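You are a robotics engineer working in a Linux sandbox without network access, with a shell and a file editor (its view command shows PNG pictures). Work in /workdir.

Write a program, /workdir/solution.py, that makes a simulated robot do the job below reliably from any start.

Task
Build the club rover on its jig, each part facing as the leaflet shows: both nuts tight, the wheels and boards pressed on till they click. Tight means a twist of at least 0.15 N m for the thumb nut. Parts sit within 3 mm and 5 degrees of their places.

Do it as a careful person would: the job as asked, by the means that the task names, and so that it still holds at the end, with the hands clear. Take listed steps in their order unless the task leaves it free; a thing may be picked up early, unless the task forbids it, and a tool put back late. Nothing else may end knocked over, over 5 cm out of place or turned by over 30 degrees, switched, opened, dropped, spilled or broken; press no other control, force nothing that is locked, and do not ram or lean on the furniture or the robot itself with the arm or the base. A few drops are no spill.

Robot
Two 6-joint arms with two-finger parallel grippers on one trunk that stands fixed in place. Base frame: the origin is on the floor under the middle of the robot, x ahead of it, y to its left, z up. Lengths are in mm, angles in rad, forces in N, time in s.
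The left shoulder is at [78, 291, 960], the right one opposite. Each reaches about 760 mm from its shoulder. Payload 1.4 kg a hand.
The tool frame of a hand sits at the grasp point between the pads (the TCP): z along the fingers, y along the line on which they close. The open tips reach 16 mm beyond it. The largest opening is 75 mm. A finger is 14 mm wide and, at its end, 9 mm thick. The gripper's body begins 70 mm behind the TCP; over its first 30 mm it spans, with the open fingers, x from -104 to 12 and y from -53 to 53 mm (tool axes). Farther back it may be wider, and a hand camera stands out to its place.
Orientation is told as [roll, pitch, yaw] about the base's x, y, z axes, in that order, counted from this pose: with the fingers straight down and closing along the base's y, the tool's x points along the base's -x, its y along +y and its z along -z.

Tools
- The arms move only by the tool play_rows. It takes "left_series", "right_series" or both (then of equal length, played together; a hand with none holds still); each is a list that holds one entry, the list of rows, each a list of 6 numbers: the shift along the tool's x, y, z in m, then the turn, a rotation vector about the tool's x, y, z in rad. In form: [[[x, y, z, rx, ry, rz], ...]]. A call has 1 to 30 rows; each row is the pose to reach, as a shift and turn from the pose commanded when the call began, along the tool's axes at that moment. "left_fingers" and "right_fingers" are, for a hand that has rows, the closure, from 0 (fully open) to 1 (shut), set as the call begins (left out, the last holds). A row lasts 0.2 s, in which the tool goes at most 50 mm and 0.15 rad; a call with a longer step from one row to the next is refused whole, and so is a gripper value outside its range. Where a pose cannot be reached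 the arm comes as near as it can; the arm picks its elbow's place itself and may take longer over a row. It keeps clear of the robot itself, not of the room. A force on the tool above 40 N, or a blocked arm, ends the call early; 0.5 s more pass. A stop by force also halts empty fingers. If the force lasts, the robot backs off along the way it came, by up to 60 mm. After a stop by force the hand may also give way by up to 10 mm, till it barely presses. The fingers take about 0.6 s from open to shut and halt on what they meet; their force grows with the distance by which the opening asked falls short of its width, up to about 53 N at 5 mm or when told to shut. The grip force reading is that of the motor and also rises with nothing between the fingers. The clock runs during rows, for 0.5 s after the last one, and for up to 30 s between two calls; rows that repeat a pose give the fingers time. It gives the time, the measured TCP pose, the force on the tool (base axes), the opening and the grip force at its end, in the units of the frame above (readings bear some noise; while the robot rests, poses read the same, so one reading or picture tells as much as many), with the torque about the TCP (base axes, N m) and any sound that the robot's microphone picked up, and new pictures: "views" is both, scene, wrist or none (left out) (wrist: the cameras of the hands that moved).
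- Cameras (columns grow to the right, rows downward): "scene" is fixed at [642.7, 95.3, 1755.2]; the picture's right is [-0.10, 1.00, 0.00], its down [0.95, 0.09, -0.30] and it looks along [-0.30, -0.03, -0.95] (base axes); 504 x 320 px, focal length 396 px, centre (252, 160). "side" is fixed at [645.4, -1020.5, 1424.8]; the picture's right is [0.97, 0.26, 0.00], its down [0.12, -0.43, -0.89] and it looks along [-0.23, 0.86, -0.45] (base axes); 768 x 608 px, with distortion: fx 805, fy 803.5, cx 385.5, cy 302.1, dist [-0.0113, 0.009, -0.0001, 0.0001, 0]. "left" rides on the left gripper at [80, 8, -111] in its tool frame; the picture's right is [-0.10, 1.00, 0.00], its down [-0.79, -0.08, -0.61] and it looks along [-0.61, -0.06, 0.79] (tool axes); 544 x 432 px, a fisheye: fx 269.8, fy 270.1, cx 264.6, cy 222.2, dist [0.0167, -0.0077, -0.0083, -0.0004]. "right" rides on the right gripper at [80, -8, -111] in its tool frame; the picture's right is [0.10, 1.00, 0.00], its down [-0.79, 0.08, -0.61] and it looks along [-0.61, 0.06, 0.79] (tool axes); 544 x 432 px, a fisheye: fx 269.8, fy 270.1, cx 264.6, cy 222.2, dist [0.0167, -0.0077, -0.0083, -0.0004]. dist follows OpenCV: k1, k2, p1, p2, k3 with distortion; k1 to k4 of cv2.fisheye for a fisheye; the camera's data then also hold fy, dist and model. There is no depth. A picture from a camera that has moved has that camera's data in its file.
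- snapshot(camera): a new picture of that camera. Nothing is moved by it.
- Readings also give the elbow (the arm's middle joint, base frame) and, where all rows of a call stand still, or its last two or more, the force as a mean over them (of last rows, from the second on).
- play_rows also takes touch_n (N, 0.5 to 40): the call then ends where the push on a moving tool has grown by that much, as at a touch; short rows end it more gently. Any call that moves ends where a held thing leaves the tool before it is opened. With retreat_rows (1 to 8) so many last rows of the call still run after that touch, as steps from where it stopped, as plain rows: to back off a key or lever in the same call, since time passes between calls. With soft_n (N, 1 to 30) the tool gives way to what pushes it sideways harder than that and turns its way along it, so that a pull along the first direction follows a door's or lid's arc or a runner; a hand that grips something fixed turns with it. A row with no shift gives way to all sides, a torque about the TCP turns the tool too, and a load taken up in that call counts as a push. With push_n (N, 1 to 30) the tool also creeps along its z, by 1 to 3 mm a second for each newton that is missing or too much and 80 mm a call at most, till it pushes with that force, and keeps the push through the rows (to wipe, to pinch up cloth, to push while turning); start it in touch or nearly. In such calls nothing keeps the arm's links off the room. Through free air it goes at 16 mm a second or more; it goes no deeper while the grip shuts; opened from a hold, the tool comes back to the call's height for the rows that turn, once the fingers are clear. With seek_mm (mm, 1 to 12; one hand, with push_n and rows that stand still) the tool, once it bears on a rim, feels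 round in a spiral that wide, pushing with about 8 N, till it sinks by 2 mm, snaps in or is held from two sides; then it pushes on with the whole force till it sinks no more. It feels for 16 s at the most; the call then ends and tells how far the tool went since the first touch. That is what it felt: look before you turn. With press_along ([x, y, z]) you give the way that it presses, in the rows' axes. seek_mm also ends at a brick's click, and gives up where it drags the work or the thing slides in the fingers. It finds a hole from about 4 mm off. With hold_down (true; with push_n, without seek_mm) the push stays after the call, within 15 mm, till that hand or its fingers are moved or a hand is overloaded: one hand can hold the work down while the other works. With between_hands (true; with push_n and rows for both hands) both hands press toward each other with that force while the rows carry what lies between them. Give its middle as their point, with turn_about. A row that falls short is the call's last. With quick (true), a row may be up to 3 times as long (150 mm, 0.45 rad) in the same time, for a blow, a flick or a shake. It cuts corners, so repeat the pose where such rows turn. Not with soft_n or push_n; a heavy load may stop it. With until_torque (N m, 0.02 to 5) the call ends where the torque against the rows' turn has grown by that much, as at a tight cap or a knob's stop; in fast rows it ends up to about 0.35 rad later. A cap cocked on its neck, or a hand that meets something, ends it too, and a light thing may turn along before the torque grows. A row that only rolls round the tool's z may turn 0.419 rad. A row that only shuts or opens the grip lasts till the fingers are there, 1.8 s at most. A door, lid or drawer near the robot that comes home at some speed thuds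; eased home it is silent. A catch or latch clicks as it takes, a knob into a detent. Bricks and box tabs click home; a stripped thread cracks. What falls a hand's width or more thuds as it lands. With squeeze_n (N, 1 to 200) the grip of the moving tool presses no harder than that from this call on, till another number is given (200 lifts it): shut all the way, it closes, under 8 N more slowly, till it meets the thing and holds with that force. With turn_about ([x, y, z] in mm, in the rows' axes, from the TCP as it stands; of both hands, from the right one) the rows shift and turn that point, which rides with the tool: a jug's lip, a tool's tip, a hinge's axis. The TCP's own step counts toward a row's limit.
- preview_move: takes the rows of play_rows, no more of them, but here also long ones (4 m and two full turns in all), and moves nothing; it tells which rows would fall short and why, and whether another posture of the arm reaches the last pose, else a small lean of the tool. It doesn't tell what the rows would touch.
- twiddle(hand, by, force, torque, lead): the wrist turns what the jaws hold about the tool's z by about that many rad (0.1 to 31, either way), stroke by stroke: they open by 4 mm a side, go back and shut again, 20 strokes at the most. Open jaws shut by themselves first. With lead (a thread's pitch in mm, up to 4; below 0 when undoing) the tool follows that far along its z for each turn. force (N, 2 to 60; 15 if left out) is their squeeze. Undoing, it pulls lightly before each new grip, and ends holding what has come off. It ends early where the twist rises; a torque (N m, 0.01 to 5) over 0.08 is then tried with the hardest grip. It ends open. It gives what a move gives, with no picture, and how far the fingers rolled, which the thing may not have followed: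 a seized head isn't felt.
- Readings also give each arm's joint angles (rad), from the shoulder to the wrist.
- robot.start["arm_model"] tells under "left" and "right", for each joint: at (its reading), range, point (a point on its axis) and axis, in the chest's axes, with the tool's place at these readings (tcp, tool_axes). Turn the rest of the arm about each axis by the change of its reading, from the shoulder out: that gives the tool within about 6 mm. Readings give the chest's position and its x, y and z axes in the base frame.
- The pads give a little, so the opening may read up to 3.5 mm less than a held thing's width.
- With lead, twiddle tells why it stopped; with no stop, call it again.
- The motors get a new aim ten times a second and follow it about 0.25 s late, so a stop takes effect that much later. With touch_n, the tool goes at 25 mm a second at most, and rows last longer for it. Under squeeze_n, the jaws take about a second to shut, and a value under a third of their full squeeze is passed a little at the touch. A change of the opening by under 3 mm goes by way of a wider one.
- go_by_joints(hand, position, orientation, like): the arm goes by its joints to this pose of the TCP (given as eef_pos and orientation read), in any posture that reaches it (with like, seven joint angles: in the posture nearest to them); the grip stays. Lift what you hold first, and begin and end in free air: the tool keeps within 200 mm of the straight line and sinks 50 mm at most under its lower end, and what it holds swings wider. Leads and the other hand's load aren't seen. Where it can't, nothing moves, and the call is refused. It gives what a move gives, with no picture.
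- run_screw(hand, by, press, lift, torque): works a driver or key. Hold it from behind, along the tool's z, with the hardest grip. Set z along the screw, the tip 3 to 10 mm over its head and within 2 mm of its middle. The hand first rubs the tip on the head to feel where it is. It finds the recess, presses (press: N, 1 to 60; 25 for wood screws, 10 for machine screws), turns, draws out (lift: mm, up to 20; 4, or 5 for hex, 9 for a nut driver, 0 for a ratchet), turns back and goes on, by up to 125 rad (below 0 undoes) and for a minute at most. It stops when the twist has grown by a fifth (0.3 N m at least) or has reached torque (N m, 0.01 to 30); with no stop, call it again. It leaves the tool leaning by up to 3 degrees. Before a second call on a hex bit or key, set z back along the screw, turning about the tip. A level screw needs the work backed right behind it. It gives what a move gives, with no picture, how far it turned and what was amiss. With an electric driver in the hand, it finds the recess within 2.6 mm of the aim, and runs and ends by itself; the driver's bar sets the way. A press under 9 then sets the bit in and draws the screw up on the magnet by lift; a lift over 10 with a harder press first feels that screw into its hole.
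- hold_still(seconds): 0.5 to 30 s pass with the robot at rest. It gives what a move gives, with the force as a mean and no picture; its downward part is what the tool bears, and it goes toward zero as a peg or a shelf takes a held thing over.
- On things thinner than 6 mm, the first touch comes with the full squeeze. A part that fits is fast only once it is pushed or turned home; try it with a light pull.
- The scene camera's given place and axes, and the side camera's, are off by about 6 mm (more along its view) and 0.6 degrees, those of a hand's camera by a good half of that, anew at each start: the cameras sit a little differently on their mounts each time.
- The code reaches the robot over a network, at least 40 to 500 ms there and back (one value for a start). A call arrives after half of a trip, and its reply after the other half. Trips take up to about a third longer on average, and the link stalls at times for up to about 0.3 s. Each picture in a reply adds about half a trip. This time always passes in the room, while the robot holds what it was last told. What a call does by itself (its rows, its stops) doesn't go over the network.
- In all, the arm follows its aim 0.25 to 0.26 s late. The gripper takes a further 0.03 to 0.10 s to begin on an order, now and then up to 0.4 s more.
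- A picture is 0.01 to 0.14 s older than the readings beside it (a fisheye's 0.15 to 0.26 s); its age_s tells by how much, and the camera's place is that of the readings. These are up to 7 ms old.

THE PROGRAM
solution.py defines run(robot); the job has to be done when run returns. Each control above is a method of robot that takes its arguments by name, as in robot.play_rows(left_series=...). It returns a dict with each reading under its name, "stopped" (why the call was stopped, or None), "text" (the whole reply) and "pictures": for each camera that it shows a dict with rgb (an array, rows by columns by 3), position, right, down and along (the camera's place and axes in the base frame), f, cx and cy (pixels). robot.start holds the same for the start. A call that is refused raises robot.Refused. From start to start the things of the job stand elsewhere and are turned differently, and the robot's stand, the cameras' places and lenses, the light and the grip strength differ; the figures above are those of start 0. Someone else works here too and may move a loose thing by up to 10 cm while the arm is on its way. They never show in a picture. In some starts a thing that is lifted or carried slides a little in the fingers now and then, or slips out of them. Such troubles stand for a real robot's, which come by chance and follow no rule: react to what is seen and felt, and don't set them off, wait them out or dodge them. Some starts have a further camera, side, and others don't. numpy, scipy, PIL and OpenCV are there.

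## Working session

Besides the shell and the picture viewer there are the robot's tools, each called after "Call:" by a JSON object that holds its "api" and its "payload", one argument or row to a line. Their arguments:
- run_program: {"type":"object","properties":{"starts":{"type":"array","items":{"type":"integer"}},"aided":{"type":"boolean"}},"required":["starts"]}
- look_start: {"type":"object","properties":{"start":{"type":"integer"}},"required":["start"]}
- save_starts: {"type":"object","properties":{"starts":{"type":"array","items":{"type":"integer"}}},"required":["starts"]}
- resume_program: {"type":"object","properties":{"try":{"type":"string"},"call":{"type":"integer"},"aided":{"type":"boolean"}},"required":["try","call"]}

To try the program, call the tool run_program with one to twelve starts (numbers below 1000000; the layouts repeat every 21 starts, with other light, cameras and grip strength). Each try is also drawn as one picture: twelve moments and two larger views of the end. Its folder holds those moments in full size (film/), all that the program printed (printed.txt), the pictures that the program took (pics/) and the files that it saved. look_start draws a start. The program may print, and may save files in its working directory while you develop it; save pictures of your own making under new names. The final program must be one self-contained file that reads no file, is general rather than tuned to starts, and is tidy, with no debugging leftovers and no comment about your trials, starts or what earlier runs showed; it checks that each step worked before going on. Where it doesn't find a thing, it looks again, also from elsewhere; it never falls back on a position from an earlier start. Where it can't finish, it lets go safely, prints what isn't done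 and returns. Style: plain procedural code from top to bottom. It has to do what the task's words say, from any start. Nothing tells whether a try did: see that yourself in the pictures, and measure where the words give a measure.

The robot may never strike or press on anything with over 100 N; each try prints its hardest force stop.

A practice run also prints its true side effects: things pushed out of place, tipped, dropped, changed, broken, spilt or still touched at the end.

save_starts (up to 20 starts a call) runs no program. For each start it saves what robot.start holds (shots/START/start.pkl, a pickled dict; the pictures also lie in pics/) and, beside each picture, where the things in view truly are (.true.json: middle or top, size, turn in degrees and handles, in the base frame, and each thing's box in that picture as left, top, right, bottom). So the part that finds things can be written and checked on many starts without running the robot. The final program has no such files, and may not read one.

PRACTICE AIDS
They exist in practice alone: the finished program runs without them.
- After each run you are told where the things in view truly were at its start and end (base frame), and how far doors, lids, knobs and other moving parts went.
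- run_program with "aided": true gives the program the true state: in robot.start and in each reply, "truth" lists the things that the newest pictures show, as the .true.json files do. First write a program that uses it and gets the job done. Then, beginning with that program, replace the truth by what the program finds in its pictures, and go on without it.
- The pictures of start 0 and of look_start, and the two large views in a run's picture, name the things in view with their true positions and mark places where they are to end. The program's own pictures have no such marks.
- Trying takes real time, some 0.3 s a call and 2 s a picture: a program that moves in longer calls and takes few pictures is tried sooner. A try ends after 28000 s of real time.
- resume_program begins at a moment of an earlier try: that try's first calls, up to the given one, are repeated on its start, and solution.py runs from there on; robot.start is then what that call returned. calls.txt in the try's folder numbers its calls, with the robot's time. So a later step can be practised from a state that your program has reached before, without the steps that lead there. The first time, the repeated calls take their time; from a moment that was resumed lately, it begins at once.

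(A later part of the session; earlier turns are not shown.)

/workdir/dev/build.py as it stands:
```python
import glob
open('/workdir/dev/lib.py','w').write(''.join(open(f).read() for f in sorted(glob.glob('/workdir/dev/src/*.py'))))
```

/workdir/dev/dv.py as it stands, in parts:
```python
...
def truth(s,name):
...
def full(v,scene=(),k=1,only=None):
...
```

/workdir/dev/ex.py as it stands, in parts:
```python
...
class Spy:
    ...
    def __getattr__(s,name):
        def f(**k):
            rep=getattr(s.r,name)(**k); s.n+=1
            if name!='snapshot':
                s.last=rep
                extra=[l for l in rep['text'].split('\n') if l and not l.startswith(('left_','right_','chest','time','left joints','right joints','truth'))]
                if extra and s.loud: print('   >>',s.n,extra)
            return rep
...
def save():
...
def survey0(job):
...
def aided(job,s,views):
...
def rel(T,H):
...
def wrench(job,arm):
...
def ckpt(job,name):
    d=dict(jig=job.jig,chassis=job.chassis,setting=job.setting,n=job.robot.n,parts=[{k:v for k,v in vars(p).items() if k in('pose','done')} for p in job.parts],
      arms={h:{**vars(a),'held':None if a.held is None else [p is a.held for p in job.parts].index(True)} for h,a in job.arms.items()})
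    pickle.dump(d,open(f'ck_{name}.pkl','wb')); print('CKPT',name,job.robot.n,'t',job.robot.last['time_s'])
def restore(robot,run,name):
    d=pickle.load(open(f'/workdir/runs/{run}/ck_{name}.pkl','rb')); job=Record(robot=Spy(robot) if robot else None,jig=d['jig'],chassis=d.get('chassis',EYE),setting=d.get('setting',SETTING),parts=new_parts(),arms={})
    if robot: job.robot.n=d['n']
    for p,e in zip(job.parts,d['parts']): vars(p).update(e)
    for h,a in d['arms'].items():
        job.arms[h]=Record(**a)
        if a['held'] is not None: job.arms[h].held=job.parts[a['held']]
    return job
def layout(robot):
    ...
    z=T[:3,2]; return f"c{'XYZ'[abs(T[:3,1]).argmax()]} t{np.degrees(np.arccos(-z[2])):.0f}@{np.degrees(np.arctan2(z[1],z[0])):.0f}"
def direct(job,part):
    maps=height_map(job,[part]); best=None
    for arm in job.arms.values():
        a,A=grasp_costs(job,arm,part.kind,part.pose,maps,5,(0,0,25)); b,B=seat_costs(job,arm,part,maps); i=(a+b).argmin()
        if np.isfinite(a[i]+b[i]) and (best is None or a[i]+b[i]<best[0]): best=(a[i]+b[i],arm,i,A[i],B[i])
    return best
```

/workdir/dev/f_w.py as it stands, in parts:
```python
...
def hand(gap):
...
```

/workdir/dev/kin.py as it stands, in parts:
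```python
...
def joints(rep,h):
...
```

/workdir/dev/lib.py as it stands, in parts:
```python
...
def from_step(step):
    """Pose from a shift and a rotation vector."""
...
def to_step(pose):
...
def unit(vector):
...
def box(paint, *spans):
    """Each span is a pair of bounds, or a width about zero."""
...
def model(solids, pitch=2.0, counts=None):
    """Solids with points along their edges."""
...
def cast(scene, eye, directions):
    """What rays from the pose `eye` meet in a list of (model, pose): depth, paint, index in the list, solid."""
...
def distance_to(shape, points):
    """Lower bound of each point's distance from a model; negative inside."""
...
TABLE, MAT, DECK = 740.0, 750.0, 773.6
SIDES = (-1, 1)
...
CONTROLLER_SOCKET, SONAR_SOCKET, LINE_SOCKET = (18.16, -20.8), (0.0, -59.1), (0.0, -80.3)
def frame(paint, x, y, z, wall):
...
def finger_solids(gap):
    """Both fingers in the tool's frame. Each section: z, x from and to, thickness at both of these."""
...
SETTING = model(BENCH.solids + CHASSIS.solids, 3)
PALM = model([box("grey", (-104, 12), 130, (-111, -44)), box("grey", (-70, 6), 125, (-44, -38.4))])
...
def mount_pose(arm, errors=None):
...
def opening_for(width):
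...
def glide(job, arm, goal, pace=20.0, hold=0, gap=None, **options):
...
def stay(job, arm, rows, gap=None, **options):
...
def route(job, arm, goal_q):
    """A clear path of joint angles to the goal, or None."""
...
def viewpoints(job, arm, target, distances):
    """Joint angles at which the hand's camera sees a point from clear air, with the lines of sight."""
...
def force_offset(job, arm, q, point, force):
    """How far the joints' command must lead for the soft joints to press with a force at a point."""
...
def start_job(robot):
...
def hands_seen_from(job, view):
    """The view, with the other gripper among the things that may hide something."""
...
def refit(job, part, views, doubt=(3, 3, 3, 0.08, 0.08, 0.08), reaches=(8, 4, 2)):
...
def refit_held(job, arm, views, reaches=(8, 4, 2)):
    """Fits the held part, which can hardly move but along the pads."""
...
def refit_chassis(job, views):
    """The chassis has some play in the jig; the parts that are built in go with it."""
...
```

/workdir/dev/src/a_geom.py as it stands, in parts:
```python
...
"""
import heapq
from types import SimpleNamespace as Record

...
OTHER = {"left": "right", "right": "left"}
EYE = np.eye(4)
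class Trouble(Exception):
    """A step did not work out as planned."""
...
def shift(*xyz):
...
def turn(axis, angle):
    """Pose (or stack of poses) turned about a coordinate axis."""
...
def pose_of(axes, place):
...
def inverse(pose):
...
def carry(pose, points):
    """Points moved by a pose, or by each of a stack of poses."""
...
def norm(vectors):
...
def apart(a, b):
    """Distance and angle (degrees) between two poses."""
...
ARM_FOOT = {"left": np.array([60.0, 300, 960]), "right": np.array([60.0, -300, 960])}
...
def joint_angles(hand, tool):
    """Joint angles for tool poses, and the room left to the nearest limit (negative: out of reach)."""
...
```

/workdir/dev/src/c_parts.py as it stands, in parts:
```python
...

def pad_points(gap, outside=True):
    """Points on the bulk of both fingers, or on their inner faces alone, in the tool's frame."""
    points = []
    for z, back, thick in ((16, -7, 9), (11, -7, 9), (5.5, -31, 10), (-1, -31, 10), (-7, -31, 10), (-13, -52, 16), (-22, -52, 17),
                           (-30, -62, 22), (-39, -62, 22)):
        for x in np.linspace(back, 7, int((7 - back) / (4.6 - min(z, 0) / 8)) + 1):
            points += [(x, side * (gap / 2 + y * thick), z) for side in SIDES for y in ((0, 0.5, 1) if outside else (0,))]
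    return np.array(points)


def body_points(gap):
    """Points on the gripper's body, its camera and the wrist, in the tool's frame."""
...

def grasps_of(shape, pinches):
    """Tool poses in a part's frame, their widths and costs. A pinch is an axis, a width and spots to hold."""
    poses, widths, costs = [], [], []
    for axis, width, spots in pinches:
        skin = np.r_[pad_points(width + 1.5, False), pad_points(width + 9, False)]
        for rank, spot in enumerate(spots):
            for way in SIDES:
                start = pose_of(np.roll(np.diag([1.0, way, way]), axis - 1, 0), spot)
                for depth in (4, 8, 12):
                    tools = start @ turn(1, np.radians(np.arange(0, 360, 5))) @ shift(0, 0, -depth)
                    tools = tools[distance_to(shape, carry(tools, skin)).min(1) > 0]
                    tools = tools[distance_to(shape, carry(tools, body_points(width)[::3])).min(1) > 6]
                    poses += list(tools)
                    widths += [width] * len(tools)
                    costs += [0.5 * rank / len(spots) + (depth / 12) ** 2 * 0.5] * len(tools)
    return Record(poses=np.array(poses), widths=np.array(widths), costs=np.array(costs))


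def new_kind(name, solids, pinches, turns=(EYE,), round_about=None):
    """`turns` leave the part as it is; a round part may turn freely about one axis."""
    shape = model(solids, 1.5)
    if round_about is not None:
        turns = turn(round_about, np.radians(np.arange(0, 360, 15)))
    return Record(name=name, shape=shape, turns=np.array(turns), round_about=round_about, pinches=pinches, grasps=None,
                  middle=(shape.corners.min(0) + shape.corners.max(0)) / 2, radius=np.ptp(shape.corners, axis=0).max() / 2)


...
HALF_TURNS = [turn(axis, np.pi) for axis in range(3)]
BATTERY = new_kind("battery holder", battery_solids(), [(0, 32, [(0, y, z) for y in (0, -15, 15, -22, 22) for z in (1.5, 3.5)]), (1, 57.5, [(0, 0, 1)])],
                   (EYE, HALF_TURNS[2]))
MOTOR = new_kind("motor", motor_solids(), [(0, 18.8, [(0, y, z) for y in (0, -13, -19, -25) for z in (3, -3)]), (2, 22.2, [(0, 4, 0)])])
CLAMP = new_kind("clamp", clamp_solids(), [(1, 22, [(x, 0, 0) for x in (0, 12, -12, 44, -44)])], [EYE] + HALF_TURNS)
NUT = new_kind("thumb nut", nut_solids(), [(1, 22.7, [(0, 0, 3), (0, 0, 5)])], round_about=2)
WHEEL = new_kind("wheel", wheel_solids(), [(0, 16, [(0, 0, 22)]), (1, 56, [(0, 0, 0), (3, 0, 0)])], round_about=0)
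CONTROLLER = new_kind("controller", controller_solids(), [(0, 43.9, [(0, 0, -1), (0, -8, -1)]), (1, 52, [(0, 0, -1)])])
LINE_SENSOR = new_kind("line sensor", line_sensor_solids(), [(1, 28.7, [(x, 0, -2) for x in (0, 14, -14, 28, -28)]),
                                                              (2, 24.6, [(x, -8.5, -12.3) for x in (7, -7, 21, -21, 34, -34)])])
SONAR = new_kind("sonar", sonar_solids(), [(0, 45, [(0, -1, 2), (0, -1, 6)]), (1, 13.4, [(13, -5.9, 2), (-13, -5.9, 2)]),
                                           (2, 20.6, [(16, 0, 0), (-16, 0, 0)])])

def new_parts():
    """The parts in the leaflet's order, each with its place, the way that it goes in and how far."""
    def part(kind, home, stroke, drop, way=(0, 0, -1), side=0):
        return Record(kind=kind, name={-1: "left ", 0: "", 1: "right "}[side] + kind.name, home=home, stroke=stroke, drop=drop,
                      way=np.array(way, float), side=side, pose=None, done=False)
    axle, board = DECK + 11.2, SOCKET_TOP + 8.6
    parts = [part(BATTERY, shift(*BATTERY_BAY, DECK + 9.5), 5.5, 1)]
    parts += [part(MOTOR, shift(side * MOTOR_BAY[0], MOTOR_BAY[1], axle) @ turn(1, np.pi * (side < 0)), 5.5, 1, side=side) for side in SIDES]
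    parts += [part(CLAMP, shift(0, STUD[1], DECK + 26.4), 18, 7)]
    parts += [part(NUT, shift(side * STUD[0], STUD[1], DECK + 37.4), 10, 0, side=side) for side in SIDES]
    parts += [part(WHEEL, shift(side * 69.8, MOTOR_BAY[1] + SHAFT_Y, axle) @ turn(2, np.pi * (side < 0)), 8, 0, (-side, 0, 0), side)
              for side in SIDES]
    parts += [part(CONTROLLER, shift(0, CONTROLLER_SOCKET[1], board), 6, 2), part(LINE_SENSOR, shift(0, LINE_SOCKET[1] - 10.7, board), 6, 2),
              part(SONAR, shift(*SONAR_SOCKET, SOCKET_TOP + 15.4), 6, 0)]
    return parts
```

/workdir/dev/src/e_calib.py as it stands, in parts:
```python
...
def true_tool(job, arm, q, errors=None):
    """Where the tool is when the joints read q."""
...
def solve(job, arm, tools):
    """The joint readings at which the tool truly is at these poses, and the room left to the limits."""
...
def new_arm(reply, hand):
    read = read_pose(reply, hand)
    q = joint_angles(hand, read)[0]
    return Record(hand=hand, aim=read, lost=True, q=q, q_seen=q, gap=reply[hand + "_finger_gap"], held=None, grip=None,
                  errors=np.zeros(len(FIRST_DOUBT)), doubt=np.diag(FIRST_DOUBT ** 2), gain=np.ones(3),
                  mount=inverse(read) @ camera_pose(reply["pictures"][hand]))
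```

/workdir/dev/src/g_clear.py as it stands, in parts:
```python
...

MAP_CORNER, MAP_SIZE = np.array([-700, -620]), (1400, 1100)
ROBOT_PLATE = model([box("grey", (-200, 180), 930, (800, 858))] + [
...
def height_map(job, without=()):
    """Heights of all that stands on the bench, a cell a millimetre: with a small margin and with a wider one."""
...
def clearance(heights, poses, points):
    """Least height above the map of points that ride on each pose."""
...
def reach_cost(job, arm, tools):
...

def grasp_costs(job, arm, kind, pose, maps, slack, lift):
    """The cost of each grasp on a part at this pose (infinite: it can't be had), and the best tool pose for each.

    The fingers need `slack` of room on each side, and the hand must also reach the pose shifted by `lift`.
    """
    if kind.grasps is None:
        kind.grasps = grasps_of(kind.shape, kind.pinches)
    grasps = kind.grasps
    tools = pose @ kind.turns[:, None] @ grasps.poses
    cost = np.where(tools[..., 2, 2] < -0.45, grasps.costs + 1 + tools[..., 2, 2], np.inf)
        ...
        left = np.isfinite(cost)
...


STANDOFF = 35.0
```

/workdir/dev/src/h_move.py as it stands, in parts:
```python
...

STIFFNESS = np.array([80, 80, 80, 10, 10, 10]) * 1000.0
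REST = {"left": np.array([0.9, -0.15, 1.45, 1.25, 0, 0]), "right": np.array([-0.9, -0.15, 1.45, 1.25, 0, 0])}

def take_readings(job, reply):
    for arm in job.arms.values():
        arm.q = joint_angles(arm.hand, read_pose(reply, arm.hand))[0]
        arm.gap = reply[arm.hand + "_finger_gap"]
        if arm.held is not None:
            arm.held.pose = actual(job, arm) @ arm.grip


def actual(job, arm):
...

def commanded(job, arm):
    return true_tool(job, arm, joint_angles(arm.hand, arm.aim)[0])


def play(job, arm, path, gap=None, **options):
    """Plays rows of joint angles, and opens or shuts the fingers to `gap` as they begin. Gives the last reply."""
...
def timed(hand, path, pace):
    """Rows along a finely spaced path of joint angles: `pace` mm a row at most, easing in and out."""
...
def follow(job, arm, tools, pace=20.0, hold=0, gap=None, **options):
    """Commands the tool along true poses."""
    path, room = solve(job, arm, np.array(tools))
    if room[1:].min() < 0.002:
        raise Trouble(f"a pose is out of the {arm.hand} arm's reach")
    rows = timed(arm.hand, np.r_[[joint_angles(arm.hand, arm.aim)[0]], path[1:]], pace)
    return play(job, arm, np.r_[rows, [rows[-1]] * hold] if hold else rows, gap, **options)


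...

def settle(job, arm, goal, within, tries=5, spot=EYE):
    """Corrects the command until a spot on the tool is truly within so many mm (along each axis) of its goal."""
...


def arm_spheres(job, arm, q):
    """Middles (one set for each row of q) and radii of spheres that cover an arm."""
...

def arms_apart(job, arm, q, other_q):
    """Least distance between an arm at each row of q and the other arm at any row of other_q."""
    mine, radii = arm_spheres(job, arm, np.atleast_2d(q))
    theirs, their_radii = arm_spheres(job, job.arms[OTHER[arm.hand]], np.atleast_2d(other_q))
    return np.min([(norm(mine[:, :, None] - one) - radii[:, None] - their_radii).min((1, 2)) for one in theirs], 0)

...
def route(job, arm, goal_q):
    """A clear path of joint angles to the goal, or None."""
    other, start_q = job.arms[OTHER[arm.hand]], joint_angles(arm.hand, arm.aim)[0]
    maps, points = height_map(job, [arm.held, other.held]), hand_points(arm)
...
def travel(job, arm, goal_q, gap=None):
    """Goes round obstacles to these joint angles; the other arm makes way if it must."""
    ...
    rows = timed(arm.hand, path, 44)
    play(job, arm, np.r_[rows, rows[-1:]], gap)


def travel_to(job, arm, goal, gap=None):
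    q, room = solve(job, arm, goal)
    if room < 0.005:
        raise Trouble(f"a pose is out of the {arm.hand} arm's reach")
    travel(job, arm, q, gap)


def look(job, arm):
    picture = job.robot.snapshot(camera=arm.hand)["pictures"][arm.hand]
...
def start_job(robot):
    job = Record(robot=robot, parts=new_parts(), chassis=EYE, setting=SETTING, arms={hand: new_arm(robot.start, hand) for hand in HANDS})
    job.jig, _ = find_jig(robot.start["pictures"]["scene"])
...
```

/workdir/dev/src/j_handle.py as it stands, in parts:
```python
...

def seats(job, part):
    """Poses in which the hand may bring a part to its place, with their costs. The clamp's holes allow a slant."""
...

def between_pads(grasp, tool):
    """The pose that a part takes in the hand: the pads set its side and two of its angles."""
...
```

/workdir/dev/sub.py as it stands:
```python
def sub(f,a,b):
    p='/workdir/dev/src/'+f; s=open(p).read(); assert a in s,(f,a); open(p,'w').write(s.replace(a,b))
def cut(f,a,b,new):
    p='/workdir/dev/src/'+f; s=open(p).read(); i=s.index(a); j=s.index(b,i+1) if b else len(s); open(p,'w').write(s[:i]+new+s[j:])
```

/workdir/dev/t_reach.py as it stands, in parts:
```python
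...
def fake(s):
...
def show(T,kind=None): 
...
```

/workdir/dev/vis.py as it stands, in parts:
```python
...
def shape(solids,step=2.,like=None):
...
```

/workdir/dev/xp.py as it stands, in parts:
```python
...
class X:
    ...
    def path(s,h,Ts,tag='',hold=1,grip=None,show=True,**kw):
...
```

```bash
cd /workdir/dev; export OMP_NUM_THREADS=1 OPENBLAS_NUM_THREADS=1; cat > e1.py <<'E'
from sub import *
cut('g_clear.py','def grasp_costs','STANDOFF = 35.0','''def grasp_table(job, arm, grasps, poses, maps, slack, lift):
    """The cost of each grasp on a part at each of these poses (infinite: it can't be had), and the tool's poses.

    The fingers need `slack` of room on each side, and the hand must also reach the pose shifted by `lift`.
    """
    tools = poses[:, None] @ grasps.poses
    cost = np.where(tools[..., 2, 2] < -0.45, grasps.costs + 1 + tools[..., 2, 2], np.inf)
    for change in (lambda t: t, lambda t: shift(lift) @ t, lambda t: t @ shift(0, 0, -STANDOFF)):
        left = np.isfinite(cost)
        cost[left] += reach_cost(job, arm, change(tools[left])) / 3
    for width in np.unique(grasps.widths):
        for points, tight, wide, need in hand_hull(width, slack):
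            left = np.isfinite(cost) & (grasps.widths == width)
            if left.any():
                cost[left] += np.where(clearance(maps[tight], tools[left], points) > need, 0, np.inf)
                left &= np.isfinite(cost)
                cost[left] += np.clip(1 - clearance(maps[wide], tools[left], points) / (4 * need), 0, 1) * 0.7
    return cost, tools


@lru_cache(None)
def hand_hull(width, slack):
    """Points on the gripper's body and on its fingers, each with the maps to check them on and the room they need."""
    gap = min(75, width + 2 * slack)
    return (body_points(gap), 1, 2, 3), (np.r_[pad_points(gap), pad_points(width, False)[:30]], 0, 1, 1)


def grasp_costs(job, arm, grasps, poses, maps, slack=5, lift=(0, 0, 25)):
    """For each grasp its least cost on a part at any of these poses, and the part's pose that gives it."""
    cost = grasp_table(job, arm, grasps, poses, maps, slack, lift)[0]
    return cost.min(0), poses[cost.argmin(0)]


''')
sub('g_clear.py','''


STANDOFF = 35.0
''','\n')
sub('g_clear.py','MAP_CORNER, MAP_SIZE =','STANDOFF = 35.0\nMAP_CORNER, MAP_SIZE =')
sub('a_geom.py','import heapq\n','from functools import lru_cache\n')
# resting poses
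sub('c_parts.py','def new_kind(','''def resting_poses(shape, turns):
    """The ways in which a part can lie on a level floor through the origin, each with the angle that tips it over."""
    volumes = np.array([ConvexHull(solid.corners).volume for solid in shape.solids])
    weight_at = volumes @ shape.middles / volumes.sum()
    rests = []
    for plane in np.unique(ConvexHull(shape.corners).equations.round(5), axis=0):
        axes = Rotation.align_vectors([(0, 0, -1)], [plane[:3]])[0].as_matrix()
        height = -(plane[:3] @ weight_at + plane[3])
        pose = pose_of(axes, (0, 0, height)) @ shift(-weight_at)
        corners = carry(pose, shape.corners)
        margin = -ConvexHull(corners[corners[:, 2] < 0.1, :2], qhull_options="QJ").equations[:, 2].max()
        rests.append(Record(pose=pose, tipping=np.degrees(np.arctan2(margin, height))))
    kept = []
    for rest in sorted(rests, key=lambda rest: -rest.tipping):
        if rest.tipping > 1 and all(((other.pose @ turns)[:, 2, :3] @ rest.pose[2, :3]).max() < 0.985 for other in kept):
            kept.append(rest)
    return kept


def new_kind(''')
sub('c_parts.py','pinches=pinches, grasps=None,','pinches=pinches, grasps=None,\n                  rests=resting_poses(shape, np.array(turns)),')
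sub('c_parts.py','for y in (0, -15, 15, -22, 22) for z in (1.5, 3.5)','for y in (0, -12, -20, -25) for z in (1.5, 3.5)')
sub('c_parts.py','DECK + 9.5), 5.5, 1)','DECK + 9.5), 5.5, 2)')
sub('c_parts.py','(side < 0)), 5.5, 1, side','(side < 0)), 5.5, 2, side')
sub('c_parts.py','DECK + 37.4), 10, 0,','DECK + 37.4), 10, 4,')
sub('e_calib.py','held=None, grip=None,','held=None, grip=None, lead=np.zeros(6),')
sub('h_move.py','''def take_readings(job, reply):
''','''def take_readings(job, reply):
    for line in reply["text"].splitlines():
        if line.startswith("heard"):
            job.heard += line.replace(",", " ").split()[1:]
''')
sub('h_move.py','chassis=EYE, setting=SETTING, arms','heard=[], chassis=EYE, setting=SETTING,\n                 arms')
sub('h_move.py','''def commanded(job, arm):
    return true_tool(job, arm, joint_angles(arm.hand, arm.aim)[0])
''','''def aimed(arm):
    return joint_angles(arm.hand, arm.aim)[0]


def commanded(job, arm):
    return true_tool(job, arm, aimed(arm))
''')
sub('h_move.py','[joint_angles(arm.hand, arm.aim)[0]]','[aimed(arm)]')
sub('h_move.py','job.arms[OTHER[arm.hand]], joint_angles(arm.hand, arm.aim)[0]','job.arms[OTHER[arm.hand]], aimed(arm)')
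cut('h_move.py','def settle(','def arm_spheres','''def joints_for(job, arm, tools):
    q, room = solve(job, arm, tools)
    if np.min(room) < 0.002:
        raise Trouble(f"a pose is out of the {arm.hand} arm's reach")
    return q


def creep(job, arm, goal, rows=4, gap=None):
    """Goes slowly to a pose nearby in free air, and learns by how much the command must lead the soft joints."""
    q = joints_for(job, arm, goal)
    play(job, arm, np.linspace(aimed(arm), q + arm.lead, rows + 1)[1:], gap)
    arm.lead = arm.lead + 0.45 * (q - arm.q)


def hover(job, arm, goal, within, tries, spot=EYE):
    """Creeps until a spot on the tool is truly within so many mm of its goal, along each axis."""
    for _ in range(tries):
        creep(job, arm, goal, int(3 + apart(actual(job, arm), goal)[0] / 8))
        if (np.abs((goal @ spot - actual(job, arm) @ spot)[:3, 3]) <= within).all():
            return True
    return False


''')
sub('h_move.py','''    play(job, arm, np.r_[rows, rows[-1:]], gap)
''','''    play(job, arm, np.r_[rows, rows[-1:]], gap)
    arm.lead = 0.6 * (goal_q - arm.q)
''')
cut('h_move.py','def travel_to(','def look(','''def travel_to(job, arm, goal, gap=None):
    travel(job, arm, joints_for(job, arm, goal), gap)


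''')
sub('h_move.py','''    path, room = solve(job, arm, np.array(tools))
    if room[1:].min() < 0.002:
        raise Trouble(f"a pose is out of the {arm.hand} arm's reach")
    rows = timed(arm.hand, np.r_[[aimed(arm)], path[1:]], pace)''','''    rows = timed(arm.hand, np.r_[[aimed(arm)], joints_for(job, arm, np.array(tools)[1:])], pace)''')
E
python3 e1.py
cat > src/j_plan.py <<'E'


# ---------------------------------------------------------------- choosing grasps

def grasps_for(kind):
    if kind.grasps is None:
        kind.grasps = grasps_of(kind.shape, kind.pinches)
    return kind.grasps


def some_grasps(grasps, chosen):
    return Record(poses=grasps.poses[chosen], widths=grasps.widths[chosen], costs=grasps.costs[chosen])


def seat_costs(job, arm, part, grasps, maps):
    """For each grasp the cost of bringing the part into its place, and the part's pose there.

    The part goes the last `drop` mm without the fingers needing room. The clamp's holes allow a slant.
    """
    slants = np.array((0, 4, -4, 8, -8) if part.kind is CLAMP else (0,))
    seats = job.chassis @ shift(-part.way * part.drop) @ part.home @ turn(0, np.radians(slants))[:, None] @ part.kind.turns
    seats = seats.reshape(-1, 4, 4)
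    cost = grasp_table(job, arm, grasps, seats, maps, 2, -part.way * (part.stroke + 8 - part.drop))[0]
    cost += np.repeat(np.abs(slants) / 8, len(part.kind.turns))[:, None]
    return cost.min(0), seats[cost.argmin(0)]


def free_spots(job, part, maps):
    """A few well separated spots on the mat where there is room to lay the part down, the best first."""
    free = (maps[1] < MAT + 1) & (maps[0] > MAT - 0.01)
    room = cv2.distanceTransform(free.astype(np.uint8), cv2.DIST_L2, 3)
    spots = np.mgrid[-330:331:10, -140:121:10].reshape(2, -1).T
    spare = room[spots[:, 1] - MAP_CORNER[1], spots[:, 0] - MAP_CORNER[0]] - part.kind.radius
    feet = carry(inverse(job.jig), np.array(list(ARM_FOOT.values())))[:, :2]
    awkward = np.abs(norm(spots[:, None] - feet) - 400)
    cost = np.where(spare > 4, awkward.min(1) / 100 + awkward.max(1) / 200 - np.minimum(spare, 30) / 20, np.inf)
    chosen = []
    while np.isfinite(cost.min()) and len(chosen) < 4:
        chosen.append(spots[cost.argmin()])
        cost[norm(spots - chosen[-1]) < 90] = np.inf
    return chosen


def set_downs(job, part, maps):
    """Poses in which the part may be laid down on the way, each with a cost for the chance that it topples."""
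    for spot in free_spots(job, part, maps):
        for rest in part.kind.rests:
            if rest.tipping > 9:
                round_on_top = part.kind.round_about is not None and abs(rest.pose[2, part.kind.round_about]) > 0.9
                for yaw in range(0, 1 if round_on_top else 360, 30):
                    yield shift(*spot, MAT) @ turn(2, np.radians(yaw)) @ rest.pose, 3 + 12 / rest.tipping


def thinned(cost, count):
    """Indices of the cheapest few grasps and of an even choice among the other possible ones."""
    possible = np.flatnonzero(np.isfinite(cost))
    return np.r_[possible[np.argsort(cost[possible])[:count // 4]], possible[::len(possible) // count + 1]]


def plan_move(job, part):
    """The next move with a part: which arm takes it how, and whether to its place or to lie down for a new grasp."""
    maps, arms = height_map(job, [part]), list(job.arms.values())
    grasps, turns = grasps_for(part.kind), part.kind.turns
    takes, lying = map(np.array, zip(*[grasp_costs(job, arm, grasps, part.pose @ turns, maps) for arm in arms]))
    to_go, goals = map(np.array, zip(*[seat_costs(job, arm, part, grasps, maps) for arm in arms]))
    takes += np.random.default_rng(part.tries).random(takes.shape) * min(part.tries, 3) * 0.4
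    final = np.ones(to_go.shape, bool)
    if (takes + to_go).min() > 7.5 and np.isfinite(takes).any():
        chosen = np.unique(np.concatenate([thinned(cost, 70) for cost in (*takes, *to_go, grasps.costs)]))
        grasps = some_grasps(grasps, chosen)
        takes, lying, to_go, goals, final = [table[:, chosen] for table in (takes, lying, to_go, goals, final)]
        stops = []
        for pose, risk in set_downs(job, part, maps):
            cost, poses = map(np.array, zip(*[grasp_costs(job, arm, grasps, pose @ turns, maps) for arm in arms]))
            stops.append((cost, poses, risk))
        for cost, poses, risk in stops * 3:
            through = cost + (cost + to_go).min() + risk
            better = through < to_go
            to_go[better], goals[better], final[better] = through[better], poses[better], False
    total = takes + to_go
    best = np.unravel_index(total.argmin(), total.shape)
    if not np.isfinite(total[best]):
        raise Trouble(f"no grasp leads from where the {part.name} lies to its place")
    return Record(arm=arms[best[0]], grasp=grasps.poses[best[1]], width=grasps.widths[best[1]], start=lying[best], goal=goals[best],
                  final=final[best], cost=total[best])
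E
python3 - <<'E'
import sys; sys.path.insert(0,'/workdir/dev')
from sub import *
sub('c_parts.py','pose=None, done=False)','pose=None, done=False, tries=0)')
E
mv src/j_handle.py src/k_handle.py; python3 - <<'E'
import sys; sys.path.insert(0,'/workdir/dev')
from sub import *
cut('k_handle.py','def seats(','def between_pads','')
E
python3 build.py; cat > t_x.py <<'E'
from t_reach import *
from ex import *
for k in (BATTERY,MOTOR,CLAMP,NUT,WHEEL,CONTROLLER,LINE_SENSOR,SONAR): print(k.name,[(tuple(r.pose[2,:3].round(2).tolist()),round(r.tipping)) for r in k.rests])
rng=np.random.default_rng(0)
for s in (0,3,5,11,19):
  job=fake(s)
  for p in job.parts[:10]: p.pose=p.home
  p=job.parts[10]
  for rep in range(2):
    c,a,t=truth(s,'sonar module')[0]; p.pose=shift(c[0],c[1],750 if c[2]>755 else 740)@turn(2,a+rep*np.pi)@[r for r in SONAR.rests if r.pose[2,1]>.99][0].pose; o=f'{s}'
    for k in range(4):
        t=time.time()
        try: m=plan_move(job,p)
        except Trouble as e: o+=' NONE'; break
        o+=f' | {m.cost:.1f} {m.arm.hand[0]} w{m.width} {show(m.start@m.grasp)} -> {show(m.goal@m.grasp)} up{m.goal[2,:3].round(1)} ({time.time()-t:.0f}s)'; p.pose=m.goal
        if m.final: break
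    print(o)
E
python3 t_x.py
```

```text
battery holder [((0.0, 0.0, 1.0), 63), ((-0.0, 0.0, -1.0), 35), ((1.0, 0.0, 0.0), 25), ((0.0, 1.0, 0.0), 15)]
motor [((1.0, 0.0, 0.0), 27), ((0.0, 0.0, 1.0), 24), ((-0.0, 0.0, -1.0), 24), ((0.0, -1.0, 0.0), 17), ((0.0, 1.0, 0.0), 13), ((-0.96, 0.29, 0.0), 13), ((-0.56, -0.83, 0.0), 7)]
clamp [((0.0, 0.0, 1.0), 70), ((0.0, 1.0, 0.0), 20), ((-1.0, 0.0, 0.0), 4)]
thumb nut [((-0.0, 0.0, -1.0), 62), ((0.0, 0.0, 1.0), 38), ((0.61, 0.79, 0.0), 7), ((0.4, -0.59, 0.7), 5)]
wheel [((-1.0, 0.0, 0.0), 73), ((1.0, 0.0, 0.0), 73), ((0.0, 0.77, -0.63), 6)]
controller [((0.0, 0.0, 1.0), 53), ((0.0, -0.9, 0.44), 11), ((0.0, 0.2, -0.98), 9), ((-0.9, 0.0, 0.44), 8), ((-1.0, 0.0, 0.06), 8), ((0.9, 0.0, 0.44), 8), ((1.0, 0.0, 0.06), 8), ((0.0, 0.9, 0.44), 3), ((0.0, -1.0, -0.06), 2)]
line sensor [((0.0, 1.0, 0.02), 54), ((0.0, -0.58, 0.82), 21), ((0.0, 0.0, 1.0), 14), ((-1.0, 0.0, 0.0), 12), ((1.0, 0.0, 0.0), 12), ((-0.0, 0.0, -1.0), 4), ((0.0, 0.55, -0.83), 3)]
sonar [((0.0, -0.99, -0.13), 50), ((0.0, 1.0, 0.0), 40), ((0.0, 0.2, -0.98), 29), ((-0.99, 0.13, 0.0), 6), ((0.99, 0.13, 0.0), 6), ((-0.94, 0.29, -0.19), 2), ((0.94, 0.29, -0.19), 2), ((0.0, 0.74, 0.67), 2)]
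0 NONE
0 NONE
3 NONE
3 NONE
5 NONE
5 NONE
11 NONE
11 NONE
19 NONE
19 NONE
```

```bash
cd /workdir/dev; export OMP_NUM_THREADS=1 OPENBLAS_NUM_THREADS=1; cat > e1.py <<'E'
from sub import *
cut('c_parts.py','def pad_points','def grasps_of','''# The room that the gripper takes. A finger's steps: z from and to, back edge, thickness. The body's blocks: x, half width, z.
FINGER_STEPS = ((5.5, 16, -7, 9), (-13, 5.5, -31, 10), (-30, -13, -52, 17), (-44, -30, -62, 22))
BODY_BLOCKS = (((-104, 12), 55, (-100, -44)), ((-95, 5), 50, (-200, -100)), ((66, 95), 22, (-136, -106)), ((12, 66), 12, (-130, -112)))


def pad_points(gap, outside=True):
    """Points on the bulk of both fingers, or on their inner faces alone, in the tool's frame."""
    points = []
    for start, end, back, thick in FINGER_STEPS:
        for z in np.arange(end, start, -6.2 if end > 0 else -9):
            for x in np.linspace(back, 7, int((7 - back) / (4.6 - min(z, 0) / 8)) + 1):
                points += [(x, side * (gap / 2 + y * thick), z) for side in SIDES for y in ((0, 0.5, 1) if outside else (0,))]
    return np.array(points)


def body_points(gap):
    """Points on the gripper's body, its camera and the wrist, in the tool's frame."""
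    points = []
    for x, y, z in BODY_BLOCKS:
        y = max(y, gap / 2 + 27) if y > 50 else y
        counts = [int((b - a) / 22) + 2 for a, b in (x, (-y, y), z)]
        grid = np.stack(np.meshgrid(*[np.linspace(0, 1, count) for count in counts]), -1).reshape(-1, 3)
        grid = grid[((grid == 0) | (grid == 1)).any(1)]
        points.append(grid * (x[1] - x[0], 2 * y, z[1] - z[0]) + (x[0], -y, z[0]))
    return np.concatenate(points)


@lru_cache(None)
def gripper_room(width):
    """The room that a gripper takes as it opens a little from this width."""
    solids = [box("grey", x, 2 * y + 10 * (y > 50), z) for x, y, z in BODY_BLOCKS]
    solids += [box("grey", (back, 7), sorted((side * width / 2, side * (width / 2 + thick + 4))), (start, end))
               for start, end, back, thick in FINGER_STEPS for side in SIDES]
    return model(solids, 50)


''')
sub('c_parts.py','''(2, 20.6, [(16, 0, 0), (-16, 0, 0)])])''','''(2, 20.6, [(16, 0, 0), (-16, 0, 0)]), (2, 15.6, [(13, -8.5, 0), (-13, -8.5, 0)])])''')
cut('j_plan.py','def plan_move',None,'''def meeting_poses(job):
    """Poses of a part, turned every way, low over the bench between the two arms."""
    poses = np.tile(EYE, (900, 1, 1))
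    poses[:, :3, :3] = Rotation.random(len(poses), random_state=0).as_matrix()
    poses[:, :3, 3] = carry(inverse(job.jig), np.array([(420, 0, 890), (480, 0, 900), (380, 0, 910)]))[np.arange(len(poses)) % 3]
    return poses


def hands_apart(giving, giver_width, taking, taker_width):
    """The least distance between two grippers on one part, also while either of them comes or goes."""
    points = np.r_[pad_points(taker_width + 8)[::2], pad_points(taker_width, False), body_points(taker_width)]
    poses = shift(0, 0, 12) @ inverse(giving) @ taking, inverse(giving) @ taking, inverse(giving) @ taking @ shift(0, 0, -12)
    return distance_to(gripper_room(giver_width), carry(np.array(poses), points)).min()


def plan_hand_over(job, grasps, takes, to_go, maps):
    """The cheapest way to pass a part from one hand to the other, or None."""
    arms, meetings, best = list(job.arms.values()), meeting_poses(job), None
    for giver, taker in ((0, 1), (1, 0)):
        sets = np.unique(thinned(takes[giver], 80)), np.unique(thinned(to_go[taker], 60))
        if not (len(sets[0]) and len(sets[1])):
            continue
        tools = [meetings[:, None] @ grasps.poses[chosen] for chosen in sets]
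        rooms = [np.where(poses[..., 2, 2] < 0.1, solve(job, arms[index], poses)[1], 0) for index, poses in zip((giver, taker), tools)]
        common = np.float32(rooms[0] > 0.2).T @ np.float32(rooms[1] > 0.2)
        facing = grasps.poses[sets[0], :3, 2] @ grasps.poses[sets[1], :3, 2].T
        cost = takes[giver, sets[0], None] + to_go[taker, sets[1]] + 2 * facing + np.where(common > 1, 4 + 2 / np.sqrt(common + 1), np.inf)
        for pair in np.argsort(cost, None)[:500]:
            first, second = np.unravel_index(pair, cost.shape)
            if cost[first, second] >= (best.cost if best else np.inf):
                break
            giving, taking = sets[0][first], sets[1][second]
            space = hands_apart(grasps.poses[giving], grasps.widths[giving], grasps.poses[taking], grasps.widths[taking])
            total = cost[first, second] + max(0, 8 - space) / 2
            if space < 2 or (best and total >= best.cost):
                continue
            room = np.minimum(rooms[0][:, first], rooms[1][:, second])
            for index in np.argsort(-room)[:min(5, int(common[first, second]))]:
                both = np.array([tools[0][index, first], tools[1][index, second]])
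                q = [solve(job, arms[hand], tool)[0] for hand, tool in zip((giver, taker), both)]
                if clearance(maps[2], both, body_points(40)).min() > 20 and arms_apart(job, arms[giver], *q, ARM_BALLS)[0] > 20:
                    best = Record(cost=total, giver=giver, giving=giving, taker=taker, taking=taking, pose=meetings[index])
                    break
    return best


def plan_move(job, part):
    """The next move with a part: which arm takes it how, who takes it over, and where it goes.

    The move is final if it ends at the part's place. Otherwise the part is laid down to be grasped anew.
    """
    maps, arms = height_map(job, [part]), list(job.arms.values())
    grasps, turns = grasps_for(part.kind), part.kind.turns
    takes, lying = map(np.array, zip(*[grasp_costs(job, arm, grasps, part.pose @ turns, maps) for arm in arms]))
    to_go, goals = map(np.array, zip(*[seat_costs(job, arm, part, grasps, maps) for arm in arms]))
    takes += np.random.default_rng(part.tries).random(takes.shape) * min(part.tries, 3) * 0.4
    final = np.ones(to_go.shape, bool)
    if (takes + to_go).min() > 7.5 and np.isfinite(takes).any():
        chosen = np.unique(np.concatenate([thinned(cost, 70) for cost in (*takes, *to_go, grasps.costs)]))
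        grasps = some_grasps(grasps, chosen)
        takes, lying, to_go, goals, final = [table[:, chosen] for table in (takes, lying, to_go, goals, final)]
        stops = []
        for pose, risk in set_downs(job, part, maps):
            cost, poses = map(np.array, zip(*[grasp_costs(job, arm, grasps, pose @ turns, maps) for arm in arms]))
            stops.append((cost, poses, risk))
        for cost, poses, risk in stops * 3:
            through = cost + (cost + to_go).min() + risk
            better = through < to_go
            to_go[better], goals[better], final[better] = through[better], poses[better], False

    def hold(hand, index):
        return Record(arm=arms[hand], grasp=grasps.poses[index], width=grasps.widths[index], start=lying[hand, index],
                      goal=goals[hand, index], final=final[hand, index], taker=None)
    total = takes + to_go
    passing = plan_hand_over(job, grasps, takes, to_go, maps) if total.min() > 12 else None
    if passing and passing.cost < total.min():
        move = hold(passing.giver, passing.giving)
        move.taker, move.goal = hold(passing.taker, passing.taking), passing.pose
        move.cost = passing.cost  #dbg
        return move
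    if not np.isfinite(total.min()):
        raise Trouble(f"no grasp leads from where the {part.name} lies to its place")
    move = hold(*np.unravel_index(total.argmin(), total.shape))
    move.cost = total.min()  #dbg
    return move
''')
sub('h_move.py','''def arms_apart(job, arm, q, other_q):
    """Least distance between an arm at each row of q and the other arm at any row of other_q."""''','''def arms_apart(job, arm, q, other_q, balls=None):
    """Least distance between an arm at each row of q and the other arm at any row of other_q, by its first `balls` spheres."""''')
sub('h_move.py','''    return np.min([(norm(mine[:, :, None] - one) - radii[:, None] - their_radii).min((1, 2)) for one in theirs], 0)''',
'''    return np.min([(norm(mine[:, :, None] - one[:balls]) - radii[:, None] - their_radii[:balls]).min((1, 2)) for one in theirs], 0)''')
sub('h_move.py','STIFFNESS = ','ARM_BALLS = 9\nSTIFFNESS = ')
E
python3 e1.py; python3 build.py; cat > t_x.py <<'E'
from t_reach import *
from ex import *
def say(m): return f'{m.arm.hand[0]} w{m.width} {show(m.start@m.grasp)} -> {show(m.goal@m.grasp)}'
for s in (0,3,5,11,19):
  job=fake(s)
  for p in job.parts[:10]: p.pose=p.home
  p=job.parts[10]
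  for rep in range(2):
    c,a,t=truth(s,'sonar module')[0]; p.pose=shift(c[0],c[1],750 if c[2]>755 else 740)@turn(2,a+rep*np.pi)@[r for r in SONAR.rests if r.pose[2,1]>.99][0].pose; o=f'{s}'
    for k in range(4):
        t=time.time()
        try: m=plan_move(job,p)
        except Trouble as e: o+=' NONE'; break
        o+=f' | {m.cost:.1f} {say(m)}'
        if m.taker: o+=f' HO {hands_apart(m.grasp,m.width,m.taker.grasp,m.taker.width):.0f} {m.taker.arm.hand[0]} w{m.taker.width} {show(m.goal@m.taker.grasp)} -> {show(m.taker.goal@m.taker.grasp)}'; m=m.taker
        o+=f' ({time.time()-t:.0f}s)'; p.pose=m.goal
        if m.final: break
    print(o)
E
python3 t_x.py
```

```text
0 NONE
0 NONE
3 NONE
3 | 7.9 r w45.0 cX t40@108 -> cY t63@-143 HO 2 l w13.4 cZ t68@47 -> cY t0@0 (2s)
5 NONE
5 NONE
11 NONE
11 NONE
19 | 8.9 r w45.0 cX t40@102 -> cZ t75@164 HO 2 l w13.4 cY t75@25 -> cY t5@0 (2s)
19 NONE
```

```bash
cd /workdir/dev; export OMP_NUM_THREADS=1 OPENBLAS_NUM_THREADS=1; cat > t_x.py <<'E'
from t_reach import *
from ex import *
g=grasps_for(SONAR)
for w in np.unique(g.widths): print(w,(g.widths==w).sum())
def st(c): return ' '.join(f'{w}:{np.isfinite(c[g.widths==w]).sum()}' for w in np.unique(g.widths))
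for s in (0,3,5,11,19):
  job=fake(s)
  for p in job.parts[:10]: p.pose=p.home
  p=job.parts[10]
  c,a,t=truth(s,'sonar module')[0]; p.pose=shift(c[0],c[1],750 if c[2]>755 else 740)@turn(2,a)@[r for r in SONAR.rests if r.pose[2,1]>.99][0].pose
  maps=height_map(job,[p]); print(s,free_spots(job,p,maps))
  for arm in job.arms.values():
      print('  ',arm.hand,st(grasp_costs(job,arm,g,p.pose[None],maps)[0]),' | ',st(seat_costs(job,arm,p,g,maps)[0]))
E
python3 t_x.py
```

```text
13.4 494
15.6 166
20.6 348
45.0 864
0 [array([ 110, -110]), array([-110, -110]), array([-130,  -20]), array([130, -20])]
   left 13.4:0 15.6:0 20.6:0 45.0:0  |  13.4:24 15.6:0 20.6:0 45.0:155
   right 13.4:0 15.6:0 20.6:0 45.0:0  |  13.4:0 15.6:0 20.6:0 45.0:60
3 [array([ 110, -110]), array([130, -20]), array([ 200, -120]), array([-110, -110])]
   left 13.4:0 15.6:0 20.6:0 45.0:0  |  13.4:50 15.6:0 20.6:0 45.0:72
   right 13.4:0 15.6:0 20.6:0 45.0:6  |  13.4:17 15.6:0 20.6:0 45.0:126
5 [array([-160, -100]), array([120, -70]), array([ -70, -130]), array([-260, -120])]
   left 13.4:0 15.6:0 20.6:0 45.0:0  |  13.4:7 15.6:0 20.6:0 45.0:36
   right 13.4:0 15.6:0 20.6:23 45.0:98  |  13.4:45 15.6:0 20.6:0 45.0:84
11 [array([-150, -100]), array([ 120, -100]), array([ -60, -130]), array([-250,  -10])]
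   left 13.4:0 15.6:0 20.6:0 45.0:0  |  13.4:16 15.6:0 20.6:0 45.0:66
   right 13.4:0 15.6:0 20.6:0 45.0:42  |  13.4:23 15.6:0 20.6:0 45.0:72
19 [array([160, -90]), array([110,   0]), array([ 250, -120]), array([-230,   20])]
   left 13.4:0 15.6:0 20.6:0 45.0:0  |  13.4:49 15.6:0 20.6:0 45.0:95
   right 13.4:0 15.6:0 20.6:0 45.0:3  |  13.4:11 15.6:0 20.6:0 45.0:48
```

```bash
cd /workdir/dev; export OMP_NUM_THREADS=1 OPENBLAS_NUM_THREADS=1; cat > src/k_handle.py <<'E'


# ---------------------------------------------------------------- picking up and laying down

def between_pads(grasp, tool):
    """The pose that a part takes in the hand: the pads set its side and two of its angles."""
    step = to_step(inverse(grasp) @ tool) * (1, 0, 1, 0, 1, 0)
    return inverse(grasp @ from_step(step))


def close_on(job, arm, part, grasp, width):
    """Brings the open fingers from their standoff round the part and shuts them."""
    goal = part.pose @ grasp
    creep(job, arm, goal @ shift(0, 0, -14))
    hover(job, arm, goal, 1.1, 4)
    grip = between_pads(grasp, inverse(part.pose) @ actual(job, arm))
    print(" close", rel(actual(job, arm), goal)[:3], end=" ")  #dbg
    stay(job, arm, 3, 0, squeeze_n=200)
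    print("gap", arm.gap, width)  #dbg
    if not width - 5 < arm.gap < width + 2.5:
        raise Trouble(f"the {part.name} is not between the fingers")
    return grip


def pick(job, part, move):
    arm = move.arm
    print("##", part.name, arm.hand, move.width, show(move.start @ move.grasp), show(move.goal @ move.grasp), round(move.cost, 1), "t", job.robot.last["time_s"])  #dbg
    part.pose = move.start
    travel_to(job, arm, part.pose @ move.grasp @ shift(0, 0, -STANDOFF), opening_for(move.width))
    found = refit(job, part, [look(job, arm)], (1, 1, 0.5, 0.02, 0.02, 0.02), (6, 3, 2))
    print(" refit", round(found.score, 2), rel(found.pose, part.pose), end="")  #dbg
    part.pose = found.pose
    arm.grip = close_on(job, arm, part, move.grasp, move.width)
    arm.held = part
    glide(job, arm, shift(0, 0, 25) @ commanded(job, arm), 12)


def check_grip(job, arm, views):
    found = refit_held(job, arm, views)
    grip = inverse(actual(job, arm)) @ found.pose
    print(" grip", round(found.score, 2), found.count, rel(grip, arm.grip))  #dbg
    arm.grip, arm.held.pose = grip, found.pose


def relax(job, arm):
    """Takes the load off the hand where it stands."""
    play(job, arm, np.linspace(aimed(arm), arm.q + arm.lead, 4)[1:])


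def release(job, arm, by=5):
    """Opens the fingers and draws them back."""
    part, arm.held = arm.held, None
    stay(job, arm, 2, min(75, arm.gap + by + 1))
    glide(job, arm, commanded(job, arm) @ shift(0, 0, -STANDOFF), 12)
    return part


def lay_down(job, arm, pose):
    travel_to(job, arm, shift(0, 0, 20) @ pose @ inverse(arm.grip))
    check_grip(job, arm, [look(job, arm)])
    for height in (7, -0.5):
        creep(job, arm, shift(0, 0, height) @ pose @ inverse(arm.grip))
    release(job, arm, 9).pose = pose


def watch(job, arm, target):
    """The other hand's view of a point from the side while this hand works there, or None."""
    other, tool = job.arms[OTHER[arm.hand]], actual(job, arm)
    q, sights, fars = viewpoints(job, other, target, (170, 210, 260, 320))
    own = unit(target - (tool @ mount_pose(arm))[:3, 3])
    hidden = cast([(PALM, tool), (model(finger_solids(arm.gap + 10), 20), tool)], shift(target), -sights)[0] < 500
    cost = fars / 150 - 1.5 * norm(np.cross(sights, own)) + 0.15 * norm(q - other.q) + 0.7 * hidden
    cost[arms_apart(job, other, q, arm.q) < 50] = np.inf
    for index in np.argsort(cost)[:4]:
        if np.isfinite(cost[index]) and route(job, other, q[index]) is not None:
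            travel(job, other, q[index])
            return hands_seen_from(job, look(job, other))
    return None


# ---------------------------------------------------------------- putting in

def way_left(job, arm, seat):
    """How far the held part still is from its seat, along its way in."""
    return (job.chassis @ seat - arm.held.pose)[:3, 3] @ arm.held.way


def on_way(job, arm, seat, left):
    """The tool's pose when the held part is still `left` mm from its seat, which is given in the chassis' frame."""
    return shift(-arm.held.way * left) @ job.chassis @ seat @ inverse(arm.grip)


def press(job, arm, tools, forces):
    """Plays tool poses while the soft joints press the held part along its way with these forces."""
    part = arm.held
    q = joints_for(job, arm, np.array(tools))
    give = force_offset(job, arm, q[-1], carry(part.pose, part.plug), part.way)
    return play(job, arm, q + arm.lead + np.outer(forces, give))


def feel_in(job, arm, seat):
    """Brings the held part through the rim of its place, circling if it catches there. Tells whether it went in."""
    part = arm.held
    rim = part.stroke - part.drop
    across = np.eye(3)[part.way == 0]
    hover(job, arm, on_way(job, arm, seat, rim + 3), np.where(part.way == 0, 0.6, 1.5), 4, arm.grip @ shift(part.plug))
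    print("  hover", rel(part.pose, job.chassis @ seat), end="")  #dbg
    press(job, arm, [on_way(job, arm, seat, rim + left) for left in (2, 1, 0, -1, -2, -3, -3, -3)], (0, 0, 0, 0, 0, 0, 0.4, 0.8))
    for radius in (1.3, 2.3, None):
        print(" ->", rel(part.pose, job.chassis @ seat)[:3], end="")  #dbg
        if way_left(job, arm, seat) < rim - 2.6:
            print(" IN")  #dbg
            return True
        if radius:
            angles = np.linspace(0, 4.5 * np.pi, 19)[1:]
            circle = np.c_[np.cos(angles), np.sin(angles)] * radius * np.minimum(np.minimum(angles, angles[-1] - angles) / 2, 1)[:, None]
            press(job, arm, [shift(step) @ on_way(job, arm, seat, rim - 2) for step in circle @ across], np.full(len(circle), 0.9))
    print(" OUT")  #dbg
    creep(job, arm, on_way(job, arm, seat, rim + 6))
    return False


def push_home(job, arm, seat):
    """Presses the held part home; a part that should click is pressed harder until it does."""
    part = arm.held
    for force in (1.2, 2.5, 4, 6, 9, 13, 18, 24) if part.clicks else (1.2,):
        if clicked(job):
            break
        press(job, arm, [on_way(job, arm, seat, -part.drop if part.clicks else 0)] * 3, (0.7 * force, 0.85 * force, force))
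        print("  push", force, rel(part.pose, job.chassis @ seat), wrench(job, arm)[:3].round(1), job.heard)  #dbg


def clicked(job):
    """Whether the last thing heard since the part came to its place was a click rather than a coming off."""
    sounds = [sound for sound in job.heard if sound in ("snap", "click", "pop")]
    return bool(sounds) and sounds[-1] != "pop"


def measure(job, arm, watched):
    """Looks at the held part and the chassis with both hands' cameras."""
    views = [look(job, arm)] + ([hands_seen_from(job, look(job, job.arms[OTHER[arm.hand]]))] if watched else [])
    refit_chassis(job, views)
    if arm.held is not None:
        check_grip(job, arm, views)
    return views


def put_in(job, arm, goal):
    part, seat = arm.held, inverse(job.chassis) @ goal
    travel_to(job, arm, on_way(job, arm, seat, part.stroke - part.drop + 8))
    views = [look(job, arm)]
    check_grip(job, arm, views)
    views += [view for view in [watch(job, arm, carry(part.pose, part.kind.middle))] if view]
    refit_chassis(job, views)
    check_grip(job, arm, views)
    job.heard = []
    for attempt in range(5):
        if attempt:
            measure(job, arm, len(views) > 1)
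        if feel_in(job, arm, seat):
            break
    else:
        raise Trouble(f"the {part.name} does not go in")
    push_home(job, arm, seat)
    relax(job, arm)
    release(job, arm)
    home = job.chassis @ part.home @ part.kind.turns
    part.pose = home[apart(home, part.pose)[1].argmin()]
    views = measure(job, arm, len(views) > 1)
    found = refit(job, part, views)
    print(" END", round(found.score, 2), rel(found.pose, part.pose), "chassis", rel(job.chassis @ shift(0, 0, DECK), shift(0, 0, DECK)), job.heard)  #dbg
    part.pose, part.done = found.pose, True


def move_part(job, part):
    move = plan_move(job, part)
    pick(job, part, move)
    if move.final:
        put_in(job, move.arm, move.goal)
    else:
        lay_down(job, move.arm, move.goal)
        found = refit(job, part, [look(job, move.arm)])
        print(" LAID", round(found.score, 2), rel(found.pose, part.pose))  #dbg
        part.pose = found.pose
E
cat > e1.py <<'E'
from sub import *
sub('c_parts.py','way=(0, 0, -1), side=0):','way=(0, 0, -1), side=0, plug=(0, 0, 0)):')
sub('c_parts.py','side=side, pose=None,','side=side, plug=np.array(plug, float),\n                      clicks=kind in (WHEEL, CONTROLLER, LINE_SENSOR, SONAR), pose=None,')
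sub('c_parts.py','board), 6, 2), part(LINE_SENSOR, shift(0, LINE_SOCKET[1] - 10.7, board), 6, 2),','board), 6, 2, plug=(0, 0, -14)),\n              part(LINE_SENSOR, shift(0, LINE_SOCKET[1] - 10.7, board), 6, 2, plug=(0, 10.7, -14)),')
sub('c_parts.py','15.4), 6, 0)]','15.4), 6, 0, plug=(0, 0, -21))]')
E
python3 e1.py; python3 build.py
python3 - <<'E'
s=open('/workdir/dev/ex.py').read()
i=s.index('def direct(')
s=s[:i]+'''lib.rel,lib.show,lib.wrench=rel,show,wrench
'''
s=s.replace("job=Record(robot=Spy(robot) if robot else None,","job=Record(robot=Spy(robot) if robot else None,heard=[],")
s=s.replace("job.arms[h]=Record(**a)","job.arms[h]=Record(**{'lead':np.zeros(6),**a})")
s=s.replace("if k in('pose','done')","if k in('pose','done','tries','tight')")
s=s.replace("if extra and s.loud: print('   >>',s.n,extra)","if extra and s.loud: print(' >>',s.n,[e[:150] for e in extra],end=' ')")
open('/workdir/dev/ex.py','w').write(s)
E
cat > ../solution.py <<'E'
import sys; sys.path.insert(0,'/workdir/dev')
from ex import *
def run(robot):
  try:
    s=layout(robot); job=start_job(Spy(robot)); vs=survey0(job); aided(job,s,vs); ckpt(job,'0')
    for k in range(6):
        p=job.parts[k]
        for n in range(3):
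            if not p.done: move_part(job,p)
        ckpt(job,str(k+1))
  finally: save()
E
```

```text
(no output)
```

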